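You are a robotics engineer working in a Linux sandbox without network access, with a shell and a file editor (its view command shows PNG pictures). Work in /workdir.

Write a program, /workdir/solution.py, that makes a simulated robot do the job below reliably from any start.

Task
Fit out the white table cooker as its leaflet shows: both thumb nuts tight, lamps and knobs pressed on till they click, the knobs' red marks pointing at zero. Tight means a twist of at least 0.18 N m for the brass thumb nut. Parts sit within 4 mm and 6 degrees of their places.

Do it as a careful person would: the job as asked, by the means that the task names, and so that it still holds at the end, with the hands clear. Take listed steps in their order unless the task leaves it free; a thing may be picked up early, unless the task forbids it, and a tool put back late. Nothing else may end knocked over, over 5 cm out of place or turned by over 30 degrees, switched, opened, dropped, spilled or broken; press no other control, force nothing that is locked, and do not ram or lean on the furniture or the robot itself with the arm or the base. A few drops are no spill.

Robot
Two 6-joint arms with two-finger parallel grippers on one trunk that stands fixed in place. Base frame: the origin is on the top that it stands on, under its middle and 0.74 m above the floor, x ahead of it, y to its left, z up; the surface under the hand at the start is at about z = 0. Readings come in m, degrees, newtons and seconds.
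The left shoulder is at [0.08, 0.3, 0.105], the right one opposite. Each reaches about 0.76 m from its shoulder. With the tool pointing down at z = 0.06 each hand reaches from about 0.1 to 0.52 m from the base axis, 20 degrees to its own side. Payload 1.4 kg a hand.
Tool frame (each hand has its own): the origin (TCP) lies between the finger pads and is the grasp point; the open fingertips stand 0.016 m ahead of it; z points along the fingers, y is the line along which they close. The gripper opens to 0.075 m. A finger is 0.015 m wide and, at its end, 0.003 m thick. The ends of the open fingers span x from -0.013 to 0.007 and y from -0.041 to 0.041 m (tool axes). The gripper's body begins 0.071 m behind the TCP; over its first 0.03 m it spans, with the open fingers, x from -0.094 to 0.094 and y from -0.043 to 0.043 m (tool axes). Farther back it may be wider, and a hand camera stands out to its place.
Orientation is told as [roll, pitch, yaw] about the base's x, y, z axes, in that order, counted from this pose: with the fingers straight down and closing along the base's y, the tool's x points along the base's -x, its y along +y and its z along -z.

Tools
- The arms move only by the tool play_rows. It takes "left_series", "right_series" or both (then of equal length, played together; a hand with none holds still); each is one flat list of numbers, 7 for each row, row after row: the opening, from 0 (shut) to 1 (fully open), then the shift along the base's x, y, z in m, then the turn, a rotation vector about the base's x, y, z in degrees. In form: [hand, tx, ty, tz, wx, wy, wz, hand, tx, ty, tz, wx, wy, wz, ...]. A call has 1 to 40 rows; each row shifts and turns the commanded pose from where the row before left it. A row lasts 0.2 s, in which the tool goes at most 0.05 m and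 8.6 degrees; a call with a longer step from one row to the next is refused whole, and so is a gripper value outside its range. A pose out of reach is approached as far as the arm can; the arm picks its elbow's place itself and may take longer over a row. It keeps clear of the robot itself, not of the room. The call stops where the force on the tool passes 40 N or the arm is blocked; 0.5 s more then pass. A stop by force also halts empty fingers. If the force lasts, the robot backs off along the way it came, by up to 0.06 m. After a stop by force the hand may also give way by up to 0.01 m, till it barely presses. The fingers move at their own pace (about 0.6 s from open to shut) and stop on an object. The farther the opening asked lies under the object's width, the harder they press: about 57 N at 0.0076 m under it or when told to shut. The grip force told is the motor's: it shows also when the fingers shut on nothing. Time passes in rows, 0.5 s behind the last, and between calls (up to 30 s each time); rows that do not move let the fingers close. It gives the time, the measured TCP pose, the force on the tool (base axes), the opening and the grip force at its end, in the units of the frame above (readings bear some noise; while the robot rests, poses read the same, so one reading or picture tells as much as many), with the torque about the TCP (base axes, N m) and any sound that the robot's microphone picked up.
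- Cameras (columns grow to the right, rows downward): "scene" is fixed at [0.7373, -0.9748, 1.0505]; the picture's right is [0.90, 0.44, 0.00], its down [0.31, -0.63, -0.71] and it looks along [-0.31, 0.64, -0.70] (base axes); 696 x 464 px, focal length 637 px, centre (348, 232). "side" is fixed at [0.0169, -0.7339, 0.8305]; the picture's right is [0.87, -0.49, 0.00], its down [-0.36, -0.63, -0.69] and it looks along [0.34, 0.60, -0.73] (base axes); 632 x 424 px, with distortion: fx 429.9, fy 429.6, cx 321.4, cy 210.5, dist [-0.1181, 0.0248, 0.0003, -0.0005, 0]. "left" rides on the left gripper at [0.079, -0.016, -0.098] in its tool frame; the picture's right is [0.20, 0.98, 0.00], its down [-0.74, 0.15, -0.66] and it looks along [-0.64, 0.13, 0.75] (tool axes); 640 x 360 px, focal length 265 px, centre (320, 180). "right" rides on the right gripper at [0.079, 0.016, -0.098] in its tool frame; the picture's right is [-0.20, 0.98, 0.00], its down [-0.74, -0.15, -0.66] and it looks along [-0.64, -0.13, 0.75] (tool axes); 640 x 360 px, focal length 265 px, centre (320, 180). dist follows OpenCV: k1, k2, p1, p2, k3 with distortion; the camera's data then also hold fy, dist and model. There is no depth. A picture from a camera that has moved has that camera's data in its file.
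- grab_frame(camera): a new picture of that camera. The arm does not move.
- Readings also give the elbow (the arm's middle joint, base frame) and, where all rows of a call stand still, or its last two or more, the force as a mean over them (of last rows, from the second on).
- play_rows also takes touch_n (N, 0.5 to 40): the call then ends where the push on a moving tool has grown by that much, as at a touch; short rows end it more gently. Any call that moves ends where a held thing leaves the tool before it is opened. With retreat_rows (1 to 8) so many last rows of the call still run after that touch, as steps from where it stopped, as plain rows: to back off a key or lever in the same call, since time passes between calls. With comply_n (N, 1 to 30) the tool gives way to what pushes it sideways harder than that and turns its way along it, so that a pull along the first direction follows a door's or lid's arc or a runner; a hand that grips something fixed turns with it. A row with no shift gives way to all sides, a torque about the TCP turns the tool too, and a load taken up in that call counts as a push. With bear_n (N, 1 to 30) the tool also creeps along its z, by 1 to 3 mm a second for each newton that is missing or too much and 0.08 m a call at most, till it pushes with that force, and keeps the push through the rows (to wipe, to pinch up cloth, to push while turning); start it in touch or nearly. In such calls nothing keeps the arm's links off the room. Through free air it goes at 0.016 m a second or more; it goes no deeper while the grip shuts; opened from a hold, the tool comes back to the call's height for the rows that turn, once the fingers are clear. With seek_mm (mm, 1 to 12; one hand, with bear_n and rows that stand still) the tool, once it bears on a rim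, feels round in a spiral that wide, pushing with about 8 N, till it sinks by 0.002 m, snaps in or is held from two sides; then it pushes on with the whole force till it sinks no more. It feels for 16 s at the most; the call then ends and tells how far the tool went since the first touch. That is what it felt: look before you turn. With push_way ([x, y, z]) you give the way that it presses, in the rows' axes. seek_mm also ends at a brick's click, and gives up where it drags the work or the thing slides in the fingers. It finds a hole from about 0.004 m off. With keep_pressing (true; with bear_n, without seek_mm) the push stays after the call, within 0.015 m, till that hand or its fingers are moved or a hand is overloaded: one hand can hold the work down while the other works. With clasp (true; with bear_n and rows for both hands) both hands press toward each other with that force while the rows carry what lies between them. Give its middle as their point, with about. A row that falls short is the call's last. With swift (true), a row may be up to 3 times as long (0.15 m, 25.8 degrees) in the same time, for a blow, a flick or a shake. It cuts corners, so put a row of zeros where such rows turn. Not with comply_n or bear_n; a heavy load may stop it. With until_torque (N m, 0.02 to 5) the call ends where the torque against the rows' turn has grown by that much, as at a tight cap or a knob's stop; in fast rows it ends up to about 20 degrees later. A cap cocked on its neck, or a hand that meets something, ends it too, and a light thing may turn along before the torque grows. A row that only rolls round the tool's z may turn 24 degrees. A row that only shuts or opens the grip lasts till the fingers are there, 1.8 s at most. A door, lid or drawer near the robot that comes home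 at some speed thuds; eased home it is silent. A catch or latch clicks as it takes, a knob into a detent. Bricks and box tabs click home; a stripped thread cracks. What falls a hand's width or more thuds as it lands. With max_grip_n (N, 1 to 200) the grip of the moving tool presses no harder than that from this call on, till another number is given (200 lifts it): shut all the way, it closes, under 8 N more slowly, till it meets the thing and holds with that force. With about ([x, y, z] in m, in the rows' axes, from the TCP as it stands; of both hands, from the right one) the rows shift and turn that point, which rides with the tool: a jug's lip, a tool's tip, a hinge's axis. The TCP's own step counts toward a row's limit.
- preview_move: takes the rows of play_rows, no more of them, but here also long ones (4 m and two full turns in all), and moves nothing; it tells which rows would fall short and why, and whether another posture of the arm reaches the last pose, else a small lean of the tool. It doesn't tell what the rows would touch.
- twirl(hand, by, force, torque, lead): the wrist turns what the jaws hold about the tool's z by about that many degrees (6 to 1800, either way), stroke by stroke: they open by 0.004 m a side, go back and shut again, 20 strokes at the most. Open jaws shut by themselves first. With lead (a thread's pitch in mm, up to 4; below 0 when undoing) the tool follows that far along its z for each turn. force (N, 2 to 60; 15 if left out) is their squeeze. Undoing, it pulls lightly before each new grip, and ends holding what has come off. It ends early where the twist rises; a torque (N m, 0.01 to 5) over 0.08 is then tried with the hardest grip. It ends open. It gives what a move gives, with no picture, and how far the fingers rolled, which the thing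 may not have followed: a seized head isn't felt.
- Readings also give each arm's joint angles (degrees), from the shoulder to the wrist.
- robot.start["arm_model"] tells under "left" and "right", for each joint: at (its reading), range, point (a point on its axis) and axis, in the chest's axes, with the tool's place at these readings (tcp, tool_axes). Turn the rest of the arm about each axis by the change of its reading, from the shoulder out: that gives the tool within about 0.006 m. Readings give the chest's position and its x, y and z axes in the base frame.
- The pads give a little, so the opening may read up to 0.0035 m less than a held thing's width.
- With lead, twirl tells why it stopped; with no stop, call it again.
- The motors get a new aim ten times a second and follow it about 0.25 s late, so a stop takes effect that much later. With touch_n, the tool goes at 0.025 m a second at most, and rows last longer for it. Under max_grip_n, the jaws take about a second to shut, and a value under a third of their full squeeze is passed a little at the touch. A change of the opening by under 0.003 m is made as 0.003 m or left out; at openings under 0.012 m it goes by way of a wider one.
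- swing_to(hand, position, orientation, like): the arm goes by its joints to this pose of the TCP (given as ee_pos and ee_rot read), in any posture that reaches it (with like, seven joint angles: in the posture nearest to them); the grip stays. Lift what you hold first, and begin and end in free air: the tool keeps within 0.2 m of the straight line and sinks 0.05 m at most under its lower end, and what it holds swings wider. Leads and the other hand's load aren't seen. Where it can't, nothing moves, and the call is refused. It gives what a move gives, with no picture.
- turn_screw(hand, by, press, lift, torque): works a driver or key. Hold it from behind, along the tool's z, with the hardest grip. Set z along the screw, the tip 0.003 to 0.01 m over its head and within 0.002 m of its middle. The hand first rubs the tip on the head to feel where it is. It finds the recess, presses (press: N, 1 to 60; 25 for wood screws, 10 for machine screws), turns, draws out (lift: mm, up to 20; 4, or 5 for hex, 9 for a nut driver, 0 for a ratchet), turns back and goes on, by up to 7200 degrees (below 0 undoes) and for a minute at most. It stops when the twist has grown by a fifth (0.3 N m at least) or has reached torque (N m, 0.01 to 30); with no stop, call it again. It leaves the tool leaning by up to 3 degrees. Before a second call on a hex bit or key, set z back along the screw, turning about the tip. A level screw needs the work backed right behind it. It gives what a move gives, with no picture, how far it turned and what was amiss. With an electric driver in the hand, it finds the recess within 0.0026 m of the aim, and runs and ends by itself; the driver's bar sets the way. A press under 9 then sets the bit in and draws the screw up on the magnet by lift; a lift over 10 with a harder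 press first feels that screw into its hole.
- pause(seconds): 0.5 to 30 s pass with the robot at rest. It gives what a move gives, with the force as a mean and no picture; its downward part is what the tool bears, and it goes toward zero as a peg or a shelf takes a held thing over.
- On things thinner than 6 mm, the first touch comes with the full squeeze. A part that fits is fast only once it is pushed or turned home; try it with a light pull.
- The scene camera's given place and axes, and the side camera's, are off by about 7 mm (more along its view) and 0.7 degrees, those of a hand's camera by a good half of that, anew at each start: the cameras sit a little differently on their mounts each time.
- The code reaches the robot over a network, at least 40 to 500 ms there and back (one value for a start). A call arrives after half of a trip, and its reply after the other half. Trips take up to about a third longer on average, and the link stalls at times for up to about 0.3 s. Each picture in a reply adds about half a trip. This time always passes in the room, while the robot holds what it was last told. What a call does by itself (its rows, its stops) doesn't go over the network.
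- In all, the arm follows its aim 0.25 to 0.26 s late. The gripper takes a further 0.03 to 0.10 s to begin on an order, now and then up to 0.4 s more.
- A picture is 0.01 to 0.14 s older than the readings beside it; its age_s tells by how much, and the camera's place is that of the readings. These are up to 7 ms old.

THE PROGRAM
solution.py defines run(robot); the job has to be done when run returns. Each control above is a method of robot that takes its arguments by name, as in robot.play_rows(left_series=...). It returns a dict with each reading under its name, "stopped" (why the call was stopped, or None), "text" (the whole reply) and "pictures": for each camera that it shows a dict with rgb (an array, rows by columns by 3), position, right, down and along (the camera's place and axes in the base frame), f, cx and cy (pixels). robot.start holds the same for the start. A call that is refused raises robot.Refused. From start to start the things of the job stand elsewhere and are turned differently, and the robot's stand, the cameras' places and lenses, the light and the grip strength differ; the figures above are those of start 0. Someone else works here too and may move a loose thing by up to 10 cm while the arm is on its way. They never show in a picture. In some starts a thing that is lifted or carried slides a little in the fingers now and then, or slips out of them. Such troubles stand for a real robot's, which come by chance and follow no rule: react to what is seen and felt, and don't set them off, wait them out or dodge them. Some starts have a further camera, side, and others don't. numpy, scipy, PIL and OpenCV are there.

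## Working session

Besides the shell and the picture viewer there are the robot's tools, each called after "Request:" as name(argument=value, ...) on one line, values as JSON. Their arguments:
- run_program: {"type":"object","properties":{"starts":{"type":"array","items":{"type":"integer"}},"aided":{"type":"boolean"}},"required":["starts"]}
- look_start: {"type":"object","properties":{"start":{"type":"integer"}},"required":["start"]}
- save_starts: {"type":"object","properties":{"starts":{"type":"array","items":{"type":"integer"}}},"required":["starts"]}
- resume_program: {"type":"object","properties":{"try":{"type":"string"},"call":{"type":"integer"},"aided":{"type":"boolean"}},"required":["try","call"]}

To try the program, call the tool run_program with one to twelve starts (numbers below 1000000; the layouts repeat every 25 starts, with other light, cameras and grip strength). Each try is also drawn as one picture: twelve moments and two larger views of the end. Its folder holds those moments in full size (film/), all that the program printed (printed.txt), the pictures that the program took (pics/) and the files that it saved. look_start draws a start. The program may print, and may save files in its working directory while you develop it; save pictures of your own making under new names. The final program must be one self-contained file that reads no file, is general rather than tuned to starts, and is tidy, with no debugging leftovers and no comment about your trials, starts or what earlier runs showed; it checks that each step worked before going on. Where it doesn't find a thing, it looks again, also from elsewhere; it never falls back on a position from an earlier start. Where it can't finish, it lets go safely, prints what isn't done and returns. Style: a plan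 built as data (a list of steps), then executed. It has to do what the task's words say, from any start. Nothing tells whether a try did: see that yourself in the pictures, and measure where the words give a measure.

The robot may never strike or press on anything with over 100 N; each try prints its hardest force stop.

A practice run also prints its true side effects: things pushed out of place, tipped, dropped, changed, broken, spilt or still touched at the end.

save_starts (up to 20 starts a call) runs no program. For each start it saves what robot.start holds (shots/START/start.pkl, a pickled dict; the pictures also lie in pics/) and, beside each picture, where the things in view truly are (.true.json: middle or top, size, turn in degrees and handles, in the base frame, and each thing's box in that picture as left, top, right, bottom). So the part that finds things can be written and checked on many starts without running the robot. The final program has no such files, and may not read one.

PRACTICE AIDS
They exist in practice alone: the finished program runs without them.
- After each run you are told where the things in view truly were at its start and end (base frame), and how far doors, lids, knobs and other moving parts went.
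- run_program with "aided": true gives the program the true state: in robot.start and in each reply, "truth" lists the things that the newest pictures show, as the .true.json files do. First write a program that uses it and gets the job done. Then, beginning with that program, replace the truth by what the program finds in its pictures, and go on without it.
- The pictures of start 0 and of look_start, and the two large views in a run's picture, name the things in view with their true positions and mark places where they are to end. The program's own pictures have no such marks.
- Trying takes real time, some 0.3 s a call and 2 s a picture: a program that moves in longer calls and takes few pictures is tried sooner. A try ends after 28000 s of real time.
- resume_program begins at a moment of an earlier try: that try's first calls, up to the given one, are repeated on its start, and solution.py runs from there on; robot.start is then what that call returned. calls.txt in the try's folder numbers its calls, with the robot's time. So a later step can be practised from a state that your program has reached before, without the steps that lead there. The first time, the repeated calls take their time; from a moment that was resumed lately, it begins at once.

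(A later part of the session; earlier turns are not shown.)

```bash
cd /workdir; wc -l src/*.py; cat dev/cfg.json
```

```text
    99 src/a_base.py
   148 src/b_arm.py
   182 src/c_shape.py
   214 src/d_models.py
   190 src/e_vision.py
   337 src/f_world.py
   320 src/g_hand.py
   126 src/h_survey.py
   225 src/i_plan.py
   154 src/j_job.py
   366 src/k_job.py
  2361 total
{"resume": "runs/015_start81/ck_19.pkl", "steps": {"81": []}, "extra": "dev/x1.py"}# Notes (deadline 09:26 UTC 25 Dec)
```

```bash
cd /workdir; cat src/a_base.py src/b_arm.py
```

```text
import collections
import itertools
import math

import cv2
import numpy as np
from scipy import ndimage
from scipy.spatial.transform import Rotation

cv2.setNumThreads(1)

MM = 0.001
DEG = math.pi / 180
EX, EY, EZ = np.eye(3)
HANDS = ("left", "right")
FAR = 9.0
TRACE = False


# ------------------------------------------------------------------------------------------------
# Frames
# ------------------------------------------------------------------------------------------------

def rot(w):
    """Rotation matrix of a rotation vector."""
    return cv2.Rodrigues(np.asarray(w, float))[0]


def rotvec(R):
    return Rotation.from_matrix(R[:3, :3]).as_rotvec()


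def frame(R=None, p=(0, 0, 0)):
    T = np.eye(4)
    if R is not None:
        T[:3, :3] = R
    T[:3, 3] = p
    return T


def shift(x=0.0, y=0.0, z=0.0):
    return frame(None, (x, y, z))


def turn(axis, angle):
    return frame(rot(np.asarray(axis, float) * angle))


def inv(T):
    return frame(T[:3, :3].T, -T[:3, :3].T @ T[:3, 3])


def apply(T, X):
    return np.asarray(X) @ T[:3, :3].T + T[:3, 3]


def unit(v):
    v = np.asarray(v, float)
    return v / np.maximum(np.linalg.norm(v, axis=-1, keepdims=True), 1e-12)


def norm(v):
    return float(np.linalg.norm(v))


def wrap(angle, period=2 * math.pi):
    return (angle + period / 2) % period - period / 2


def moved(T, step):
    """T shifted by step[:3] and turned about its own origin by step[3:], both in outer axes."""
    return frame(rot(step[3:]) @ T[:3, :3], T[:3, 3] + step[:3])


def gap(A, B):
    """The step that takes frame B to frame A."""
    return np.r_[A[:3, 3] - B[:3, 3], rotvec(A[:3, :3] @ B[:3, :3].T)]


def yaw_of(T):
    return math.atan2(T[1, 0] - T[0, 1], T[0, 0] + T[1, 1])


def angle_between(a, b):
    return math.atan2(norm(np.cross(a, b)), float(np.dot(a, b)))


def swing(a, b):
    """The shortest rotation that takes direction a to direction b."""
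    axis = np.cross(a, b)
    if norm(axis) < 1e-9:
        axis = np.cross(a, EX if abs(a[0]) < 0.9 else EY)
    return rot(unit(axis) * angle_between(a, b))


def stiffness(shift_sd, turn_sd):
    """Information matrix of a pose that is known within these deviations."""
    sd = np.r_[np.broadcast_to(shift_sd, 3), np.broadcast_to(turn_sd, 3)]
    return np.diag(sd ** -2.0)


# ------------------------------------------------------------------------------------------------
# Arm geometry, and the errors that lie between its readings and its true pose
# ------------------------------------------------------------------------------------------------

DOWN = np.diag([-1.0, 1.0, -1.0])
JOINT_LOW = np.array([-140, -60, -60, -178, -86, -118]) * DEG
JOINT_HIGH = np.array([140, 118, 85, -2, 88, 118]) * DEG
SHOULDER_OUT, UPPER_ARM, FOREARM, FOREARM_RISE, WRIST_DROP = 0.02, 0.264, 0.245, 0.06, 0.074
WRIST_TO_TCP = np.array([0.044, 0.0, 0.1663])
LINK_MASS = (1.47, 0.98, 0.47, 0.4, 0.75)


def about_axis(k, angle):
    """Rotation matrices about coordinate axis k, for an array of angles."""
    R = np.zeros(np.shape(angle) + (3, 3))
    i, j = (k + 1) % 3, (k + 2) % 3
    R[..., k, k] = 1
    R[..., i, i] = R[..., j, j] = np.cos(angle)
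    R[..., j, i] = np.sin(angle)
    R[..., i, j] = -R[..., j, i]
    return R


class Arm:
    """Joint angles are as the motors read them; true poses are in the frame of the work."""

    BASE, OFFSET, SAG, PLAY, MOUNT = slice(0, 6), slice(6, 12), slice(12, 18), slice(18, 24), slice(24, 30)
    TYPICAL = np.r_[np.zeros(12), np.array([0.04, 0.04, 0.045, 0.45, 0.7, 0.5]) * DEG,
                    np.array([-0.17, -0.05, -0.04, -0.03, -0.06, -0.04]) * DEG, np.zeros(6)]
    SPREAD = np.r_[0.03, 0.03, 0.01, np.array([1.2, 1.2, 4]) * DEG, np.full(6, 2.2 * DEG),
                   np.array([0.001, 0.02, 0.025, 0.22, 0.35, 0.4]) * DEG, np.full(6, 0.05 * DEG),
                   np.full(3, 4 * MM), np.full(3, 0.35 * DEG)]

    def __init__(self, shoulder, mount):
        self.shoulder, self.mount_drawn = np.array(shoulder), mount
        self.side = np.sign(self.shoulder[1])
        self.error, self.doubt = self.TYPICAL.copy(), np.diag(self.SPREAD ** 2)
        self.white = np.ones(3, np.float32)

    def chain(self, q):
        """Tool frames as read, with the point and axis of each joint, for an array of postures."""
        q = np.asarray(q)
        pitch = np.cumsum(q[..., 1:4], -1)
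        heading = about_axis(2, q[..., 0])
        upper, fore, wrist = (heading @ about_axis(1, pitch[..., k]) for k in range(3))
        roll = wrist @ about_axis(0, q[..., 4])
        first = self.shoulder + 0 * heading[..., 0]
        second = first + SHOULDER_OUT * heading[..., 0]
        third = second + UPPER_ARM * upper[..., 2]
        fourth = third + FOREARM * fore[..., 0] + FOREARM_RISE * fore[..., 2]
        centre = fourth - WRIST_DROP * wrist[..., 2]
        T = np.zeros(q.shape[:-1] + (4, 4))
        T[..., :3, :3] = roll @ about_axis(2, q[..., 5]) @ DOWN
        T[..., :3, 3] = centre + T[..., :3, :3] @ WRIST_TO_TCP
        T[..., 3, 3] = 1
        across = heading[..., 1]
        return (T, np.stack([first, second, third, fourth, centre, centre], -2),
                np.stack([heading[..., 2], across, across, across, wrist[..., 0], roll[..., 2]], -2))

    def solve(self, T):
        """Joint angles for an array of tool frames as read; NaN beyond the arm's length."""
        R = T[..., :3, :3]
        centre = T[..., :3, 3] - R @ WRIST_TO_TCP - self.shoulder
        heading = np.arctan2(centre[..., 1], centre[..., 0])
        M = about_axis(2, -heading) @ R @ DOWN
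        pitch = np.arctan2(M[..., 0, 2], M[..., 2, 2])
        out = np.hypot(centre[..., 0], centre[..., 1]) - SHOULDER_OUT + WRIST_DROP * np.sin(pitch)
        up = centre[..., 2] + WRIST_DROP * np.cos(pitch)
        fore = math.hypot(FOREARM, FOREARM_RISE)
        cosine = (out ** 2 + up ** 2 - UPPER_ARM ** 2 - fore ** 2) / (2 * UPPER_ARM * fore)
        bend = np.arccos(np.where(np.abs(cosine) < 1, cosine, np.nan))
        lean = np.arctan2(out, up) - np.arctan2(fore * np.sin(bend), UPPER_ARM + fore * np.cos(bend))
        elbow = bend - math.atan2(FOREARM, FOREARM_RISE)
        return np.stack([heading, lean, elbow, pitch - lean - elbow, -np.arcsin(np.clip(M[..., 1, 2], -1, 1)),
                         np.arctan2(M[..., 1, 0], M[..., 1, 1])], -1)

    def weight_torque(self, q):
        T, points, axes = self.chain(q)
        middles = [points[..., 1:3, :].mean(-2), points[..., 2:4, :].mean(-2), points[..., 4, :], points[..., 4, :],
                   T[..., :3, 3] + T[..., :3, :3] @ np.array([-0.03, 0, -0.1])]
        torque = np.zeros(np.shape(q))
        for link, (mass, middle) in enumerate(zip(LINK_MASS, middles)):
            lever = middle[..., None, :] - points
            torque[..., :link + 2] += 9.81 * mass * (lever[..., 0] * axes[..., 1]
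                                                     - lever[..., 1] * axes[..., 0])[..., :link + 2]
        return torque

    def bend(self, q, way):
        return self.error[self.OFFSET] + self.error[self.SAG] * self.weight_torque(q) + self.error[self.PLAY] * way

    @property
    def base(self):
        return moved(frame(None, self.shoulder), self.error[self.BASE]) @ frame(None, -self.shoulder)

    @property
    def mount(self):
        return moved(self.mount_drawn, self.error[self.MOUNT])

    def tool(self, q, way=0):
        """True tool frames; way tells in which sense each joint moved last."""
        return self.base @ self.chain(q + self.bend(q, way))[0]

    def posture(self, T, way=0):
        """Joint readings at which the tool truly is at T."""
        q = self.solve(inv(self.base) @ T)
        return q - self.bend(q - self.error[self.OFFSET], way)

    def jacobian(self, q, point=None):
        """Shift of a point (the TCP by default) and turn of the tool, for each joint's turn."""
        T, points, axes = self.chain(q)
        spot = T[:3, 3] if point is None else apply(T, point)
        return np.vstack([np.cross(axes, spot - points).T, axes.T])

    def slopes(self, q, way, point=None):
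        """The jacobian of the true arm."""
        return np.kron(np.eye(2), self.base[:3, :3]) @ self.jacobian(q + self.bend(q, way), point)

    def camera_slopes(self, q, way):
        """The true camera frame and its change with each of the errors."""
        T = self.tool(q, way)
        C = T @ self.mount
        by_base = np.eye(6)
        by_base[:3, 3:] = np.cross(np.eye(3), C[:3, 3] - apply(self.base, self.shoulder)).T
        by_joint = self.slopes(q, way, self.mount[:3, 3])
        return C, np.hstack([by_base, by_joint, by_joint * self.weight_torque(q), by_joint * way,
                             np.kron(np.eye(2), T[:3, :3])])

    def calibrate(self, sightings, mounts=()):
        """Fits the errors to lists of (q, way, camera frame, information) and of (mount frame, information)."""
        for _ in range(5):
            H = np.diag(self.SPREAD ** -2.0)
            g = H @ (self.TYPICAL - self.error)
            for q, way, seen, information in sightings:
                C, slopes = self.camera_slopes(q, way)
                H += slopes.T @ information @ slopes
                g += slopes.T @ information @ gap(seen, C)
            for seen, information in mounts:
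                H[self.MOUNT, self.MOUNT] += information
                g[self.MOUNT] += information @ gap(seen, self.mount)
            self.error = self.error + np.linalg.solve(H, g)
        self.doubt = np.linalg.inv(H)


def room_in_joints(q):
    """How far the joints are from their limits, for an array of postures."""
    return np.nan_to_num(np.minimum(q - JOINT_LOW, JOINT_HIGH - q), nan=-1).min(-1)
```

```bash
cd /workdir; cat src/g_hand.py
```

```text
# ------------------------------------------------------------------------------------------------
# Moving a hand
# ------------------------------------------------------------------------------------------------

class Trouble(Exception):
    """Something did not go as planned; what is known has been updated, and the step may be tried again."""


def gripper_points():
    """Points of the fingertips and of the rest of the hand; the last column tells with which finger they move."""
    tips, rest = [], []
    for z in (16, 13, 10, 7, 3, -1, -5, -10, -18, -26, -34, -42, -50, -58, -66):
        front, back, thick, thin = (np.interp(-z, -FINGER[:, 0], FINGER[:, k]) for k in range(1, 5))
        for x in np.linspace(back, front, int((front - back) / (3.5 if z > -12 else 9)) + 2):
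            for s, y in itertools.product((1, -1), (0, np.interp(x, (back, front), (thin, thick)) + 0.3)):
                (tips if z > -12 else rest).append((x, s * y, z, s))
    rest += [(x, y, -69, 0) for x in np.linspace(-94, 24, 12) for y in np.linspace(-44, 44, 9)]
    rest += [(79 + x, y, -98 + z, 0) for x in (-15, 0, 15) for y in (-31, -16, 0, 16, 31) for z in (-14, 14)]
    rest += [(-44 + 50 * math.cos(a), 50 * math.sin(a), z, 0) for a in np.arange(12) * 30 * DEG for z in (-100, -170)]
    return np.array(tips) * [MM, MM, MM, 1], np.array(rest) * [MM, MM, MM, 1]


TIP_POINTS, BODY_POINTS = gripper_points()


def headroom(points, tools, widths, terrain, layer):
    """For each tool frame, the least height of these points of the hand above a layer of the terrain."""
    X = points[:, :3] @ np.swapaxes(tools[:, :3, :3], 1, 2) + tools[:, None, :3, 3]
    X += points[:, 3:] * (tools[:, :3, 1] * np.reshape(widths, (-1, 1)) / 2)[:, None]
    return (X[..., 2] - layer[terrain.cell(X)]).min(1)


class Hand:
    """Drives one arm in its joints, making up for their friction and their steady errors."""

    FRICTION = np.array([0.24, 0.62, 0.45, 0.36, 0.40, 0.38]) * DEG
    SPRINGS = np.array([80.0, 80, 80, 10, 10, 10])
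    FULL_WIDTH = 75 * MM
    FARTHEST = 0.45

    def __init__(self, robot, name):
        self.robot, self.name, self.side = robot, name, 1 if name == "left" else -1
        mount = inv(self.read_pose(robot.start)) @ camera_frame(robot.start["pictures"][name])
        self.arm, self.snaps = Arm([0.06, 0.3 * self.side, 0.105], mount), 0
        self.note(robot.start)
        self.sent, self.bias, self.way = self.q.copy(), np.zeros(6), np.zeros(6)
        self.opening, self.adrift = 1.0, True
        self.held = self.in_hand = self.as_gripped = self.held_width = None
        self.parked = False
        if TRACE: self.log = []

    def read_pose(self, reply):
        R = Rotation.from_euler("xyz", reply[self.name + "_ee_rot"], degrees=True).as_matrix()
        return frame(R @ DOWN, reply[self.name + "_ee_pos"])

    def note(self, reply):
        self.reply = reply
        self.q = self.arm.solve(self.read_pose(reply))
        self.width = reply[self.name + "_grip_width"]
        self.snaps += "snap" in str(reply.get("heard"))
        if TRACE and reply.get("heard"): trace("HEARD", reply["heard"])

    @property
    def tool(self):
        return self.arm.tool(self.q, self.way)

    def view(self):
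        picture = self.robot.grab_frame(camera=self.name)["pictures"][self.name]
        return View(self.arm, picture, self.way, self.width)

    def lose_track(self):
        """After a stop, the commanded pose is only known to be near the measured one."""
        self.sent, self.adrift = self.q + self.bias, True

    def regain_track(self):
        """In free air: commands the present pose outright, so that the commanded pose is known again."""
        T = self.arm.chain(self.q + self.bias)[0]
        angles = Rotation.from_matrix(T[:3, :3] @ DOWN).as_euler("xyz", degrees=True)
        try:
            self.sent = self.q + self.bias
            self.note(self.robot.swing_to(hand=self.name, position=T[:3, 3].tolist(), orientation=angles.tolist(),
                                          like=list(self.reply[self.name + "_joint angles"])))
        except self.robot.Refused:
            pass
        self.adrift = False

    def play(self, aims, **options):
        """Plays a row for each aim of the motors, and more where a step is too long."""
        aims = np.clip(aims, JOINT_LOW - 1.5 * DEG, JOINT_HIGH + 1.5 * DEG)
        frames = self.arm.chain(np.array([self.sent, *aims]))[0]
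        rows = []
        for step in map(gap, frames[1:], frames):
            parts = int(max(norm(step[:3]) / 0.048, norm(step[3:]) / (8.3 * DEG))) + 1
            rows += [[self.opening, *step[:3] / parts, *step[3:] / DEG / parts]] * parts
        if not np.isfinite(rows).all():
            raise Trouble("a pose is out of reach")
        self.parked = False
        for first in range(0, len(rows), 40):
            try:
                self.note(self.robot.play_rows(**{self.name + "_series": np.ravel(rows[first:first + 40]).tolist()},
                                               **options))
                stopped = self.reply["stopped"]
            except self.robot.Refused as refusal:
                stopped = str(refusal)
            if stopped:
                self.lose_track()
                raise Trouble(f"the {self.name} arm was stopped: {stopped}")
        self.sent = aims[-1]

    def load(self, q, force, point=None, torque=np.zeros(3)):
        """How far the aims must lead the joints for the tool to exert a force at one of its points, and a torque."""
        return np.r_[force, torque] @ self.arm.jacobian(q, point) / self.SPRINGS

    def weight(self, q):
        if not self.held or not self.held.kind.mass:
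            return 0
        return self.load(q, 9.81 * self.held.kind.mass * EZ, apply(self.in_hand, self.held.kind.shape.middle))

    @property
    def idle(self):
        """The aims under which the joints stay where they are and the tool presses on nothing."""
        return self.q + self.bias + self.weight(self.q)

    def follow(self, path, pace=1.0, last=0.1, free=True, bear=0.0):
        """Runs along postures, easing in and out and bearing down by some newtons.

        In free air it learns from where it ends.
        """
        path = np.array([self.q, *path])
        frames = self.arm.chain(path)[0]
        steps = np.array(list(map(gap, frames[1:], frames))) if np.isfinite(path).all() else None
        if steps is None:
            raise Trouble("a pose is out of reach")
        sizes = np.maximum(np.linalg.norm(steps[:, :3], axis=1) / 0.036, np.linalg.norm(steps[:, 3:], axis=1) / 0.11)
        length = np.r_[0, np.cumsum(sizes + 1e-6)]
        marks, step = [length[-1]], last
        while marks[-1] > 0:
            marks.append(marks[-1] - step)
            step = min(pace, step + 0.25, 0.25 + 0.5 * marks[-1])
        aims, trailing = [], self.q
        for mark in marks[-2::-1]:
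            q = np.array([np.interp(mark, length, column) for column in path.T])
            trailing = trailing.clip(q - 0.1 * DEG, q + 0.1 * DEG)
            sense = (q - trailing) / (0.1 * DEG)
            self.way = np.where(np.abs(sense) > 0.9, np.sign(sense), self.way)
            aims.append(q + sense * self.FRICTION + self.bias + self.weight(q) + self.load(q, -bear * EZ))
        self.play(aims)
        miss = path[-1] - self.q
        if TRACE: self.log.append((path[-1].copy(), miss.copy(), self.bias.copy(), sense.copy(), free, last, path[-1] - path[0]))
        if free and np.abs(miss).max() < 1.5 * DEG:
            self.bias = (self.bias + miss - 0.65 * miss.clip(-0.35 * DEG, 0.35 * DEG)).clip(-2 * DEG, 2 * DEG)

    def line(self, start, end, count=8):
        """Postures along a straight line of the tool, without its start."""
        step = gap(end, start)
        return self.arm.posture(np.array([moved(start, step * (k + 1) / count) for k in range(count)]), self.way)

    def rise(self, start, height):
        """Postures straight up from a tool frame, as far as the joints allow."""
        path = self.line(start, shift(z=height) @ start)
        return path[:np.argmin(np.r_[room_in_joints(path) > 0.5 * DEG, False])]

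    def clearance(self, tools, terrain, width=None):
        """Least height of the hand, and of what it holds, above the terrain with its margins."""
        width = width or max(self.width, self.opening * self.FULL_WIDTH)
        room = headroom(np.vstack([TIP_POINTS[::3], BODY_POINTS]), tools, width, terrain, terrain.cruise)
        if not self.held:
            return room
        X = apply(self.in_hand, np.vstack([self.held.kind.skin[0], self.held.kind.shape.points[::8]]))
        return np.minimum(room, headroom(np.c_[X, X[:, 0] * 0], tools, width, terrain, terrain.wide))

    def arch(self, start, end, terrain, margin):
        """Postures from one to another, with the shoulder leaning back as far as it takes to pass over things."""
        share = np.r_[0, np.linspace(0, 1, 12 + int(np.abs(end - start).max() / (4 * DEG))), 1]
        path = start + (end - start) * share[:, None]
        if self.held:
            tools = self.arm.tool(path)
            chord = tools[0, 0, 3] + (tools[-1, 0, 3] - tools[0, 0, 3]) * share
            tools[:, 0, 3] = np.minimum(tools[:, 0, 3], np.maximum(chord, self.FARTHEST))
            drawn_in = self.arm.posture(tools)
            path = np.where((room_in_joints(drawn_in) > 0)[:, None], drawn_in, path)
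        for _ in range(12):
            tools = self.arm.tool(path)
            short = (margin - self.clearance(tools, terrain))[1:-1].clip(0, 0.03)
            if short.max() < 2 * MM:
                return path
            lever = np.linalg.norm(tools[1:-1, :2, 3] - self.arm.shoulder[:2], axis=1)
            back = ndimage.maximum_filter1d(short / np.maximum(lever, 0.2), 5)
            path[1:-1, 1] -= np.maximum(back, ndimage.uniform_filter1d(back, 7))
        return None

    def travel(self, goal, terrain, drop=0.0, margin=12 * MM, **options):
        """Goes up clear of things, over them, and straight down by drop to a tool frame."""
        here = self.tool
        low = margin - self.clearance(here[None], terrain)[0]
        if self.adrift:
            if low > 0:
                self.follow(self.rise(here, low + 5 * MM))
            self.regain_track()
            here, low = self.tool, 0
        up = self.rise(here, low + 3 * MM) if low > 0 else np.zeros((0, 6))
        end = self.arm.posture(goal, self.way)
        drop = max(drop, margin + 3 * MM - self.clearance(goal[None], terrain)[0])
        down = np.vstack([self.rise(goal, drop)[::-1], end]) if drop > 0 else end[None]
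        start = up[-1] if len(up) else self.q
        over = self.arch(start, down[0], terrain, margin)
        if over is None:
            halves = [self.arch(a, b, terrain, margin) for a, b in ((start, self.ready()), (self.ready(), down[0]))]
            if any(half is None for half in halves):
                raise Trouble("there is no free way for the arm")
            over = np.vstack(halves)
        self.follow(np.vstack([up, over, down]), **options)

    def move(self, goal, **options):
        self.follow(self.line(self.tool, goal), **options)

    def lift(self, height):
        """Goes straight up, out of touch with things."""
        path = self.rise(self.tool, height)
        if len(path):
            self.follow(path, last=0.25, free=False)

    def park(self, terrain):
        if not self.parked:
            self.travel(self.arm.tool(self.ready(20)), terrain, last=0.3)
            self.parked = True

    def ready(self, heading=0.0):
        return np.array([heading * self.side, 8, 0, -10, 0, 0]) * DEG

    def set_opening(self, width, **options):
        self.opening = float(np.clip(width / self.FULL_WIDTH, 0, 1))
        self.play([self.sent], **options)

    def push(self, force, point=None, rows=3):
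        """Leans on what the tool touches with a force, built up over some rows."""
        aim = self.idle + self.load(self.q, force, point)
        self.play([self.sent + (aim - self.sent) * (k + 1) / rows for k in range(rows)])

    def twist(self, torque):
        """Twists what the fingers hold clockwise with a torque, and tells by how much the wrist followed."""
        before = self.q[5]
        aim = self.idle + self.load(self.q, np.zeros(3), torque=-torque * EZ)
        aim[5] += self.FRICTION[5]
        self.play([aim, aim])
        return self.q[5] - before

    @property
    def torque(self):
        """The clockwise torque that the tool exerts about the vertical, told by how far the joints trail their aims."""
        lead = self.sent - self.idle - self.way * self.FRICTION
        return -np.linalg.solve(self.arm.jacobian(self.q).T, self.SPRINGS * lead)[5]

    def lean_for(self, drop, point):
        """The turn of the shoulder alone that lowers a point of the tool by so much."""
        return np.eye(6)[1] * drop / -self.arm.slopes(self.q, self.way, point)[2, 1]

    def poise(self, tool, point, height):
        """Comes down from above to where the shoulder alone would lower the tool by height to a frame."""
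        poised = self.arm.tool(self.arm.posture(tool, self.way) - self.lean_for(height, point), self.way)
        top = shift(z=15 * MM) @ poised
        up = self.rise(self.tool, top[2, 3] - self.tool[2, 3]) if top[2, 3] > self.tool[2, 3] + 8 * MM else []
        self.follow([*up, *self.line(top, poised)])

    def ease_off(self, point, height):
        """Raises a point of the tool by the shoulder alone, so that the other joints stay as they are."""
        aim = self.idle - self.lean_for(height, point)
        aim[1] -= self.FRICTION[1]
        self.play([aim, aim])
        self.way[1] = -1

    def dab(self, tool, point, past, yaw_matters):
        """From just above a tool frame: shakes the wrist into line, then lowers the tool past it by the shoulder.

        The dying shake leaves the wrist's joints at their aims, where friction would stop them short.
        """
        miss = np.r_[apply(tool, point) - apply(self.tool, point), gap(tool, self.tool)[3:]]
        weights = 1 / np.array([0.1 * MM, 0.1 * MM, 0.1 * MM, 2 * DEG, 2 * DEG, (0.2 if yaw_matters else 2) * DEG])
        wrist, shoulder = np.array([0, 0, 0, 1, 1, 1]), np.eye(6)[1]
        slopes = self.arm.slopes(self.q, self.way, point) * (wrist + shoulder)
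        turns = np.linalg.lstsq(slopes * weights[:, None], miss * weights, rcond=None)[0]
        lined_up, lean = self.idle + turns * wrist, turns * shoulder + self.lean_for(past, point)
        self.play([lined_up + wrist * angle * DEG for angle in (1.3, -1.0, 0.75, -0.55, 0.35, -0.15)]
                  + [lined_up + shoulder * self.FRICTION + lean * share for share in (0.45, 0.75, 1)])
        self.way = self.way * (1 - wrist - shoulder) + shoulder

    def viewpoints(self, points, count, terrain, taken=(), nearest=0.13, margin=25 * MM, variety=0.0):
        """Tool frames from which these points are best told apart in depth, given the views already taken."""
        rng = np.random.default_rng(len(taken) + count)
        n, mount = 2500, self.arm.mount
        tools = np.tile(np.eye(4), (n, 1, 1))
        tools[:, :3, :3] = (Rotation.from_rotvec(rng.normal(0, 0.3, (n, 3)) * [1, 1, 0]).as_matrix()
                            @ about_axis(2, rng.uniform(-math.pi, math.pi, n)) @ DOWN)
        sight = unit(np.c_[rng.uniform(-0.4, 0.4, n), rng.uniform(-0.35, -0.1, n), np.ones(n)])
        seen = apply(mount, sight * rng.uniform(nearest, nearest + 0.1, (n, 1)))
        tools[:, :3, 3] = points[rng.integers(len(points), size=n)] - np.einsum("nij,nj->ni", tools[:, :3, :3], seen)
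        tools = tools[room_in_joints(self.arm.posture(tools)) > 3 * DEG][:500]
        tools = tools[self.clearance(tools, terrain, self.FULL_WIDTH) > margin][:250]
        cameras = np.array([view.frame for view in taken] + list(tools @ mount)).reshape(-1, 4, 4)
        sight = points - cameras[:, None, :3, 3]
        local = sight @ cameras[:, :3, :3]
        u, v = (local[..., k] / np.maximum(local[..., 2], 1e-3) for k in (0, 1))
        shown = (np.abs(u) < 1.05) & (v > -0.55) & (v < np.where(np.abs(u) < 0.75, 0.08, 0.5))
        rays = unit(sight)
        for back in (8, 16, 28, 45):
            X = points - rays * back * MM
            shown &= X[..., 2] > terrain.height(X)
        weight = shown * np.abs(rays[..., 2]) / np.maximum(np.sum(sight ** 2, -1), nearest ** 2) ** 1.5 * 0.2 ** 3
        gain = weight[..., None, None] * (np.eye(3) - rays[..., :, None] * rays[..., None, :])
        known, gain = gain[:len(taken)].sum(0) + 0.08 * np.eye(3), gain[len(taken):]
        postures, chosen = self.arm.posture(tools), []
        for _ in range(min(count, len(tools))):
            before = np.array([self.q] + [view.q for view in taken] + list(postures[chosen]))
            novelty = np.linalg.norm((postures[:, None] - before) * [0.5, 0.5, 0.5, 1, 2, 0.4], axis=2).min(1)
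            chosen.append(np.argmax(np.log(np.linalg.det(known + gain)).mean(1) + variety * novelty))
            known = known + gain[chosen[-1]]
        chosen.sort(key=lambda k: postures[k, 5] * np.sign(-self.q[5]))
        return list(tools[chosen])
```

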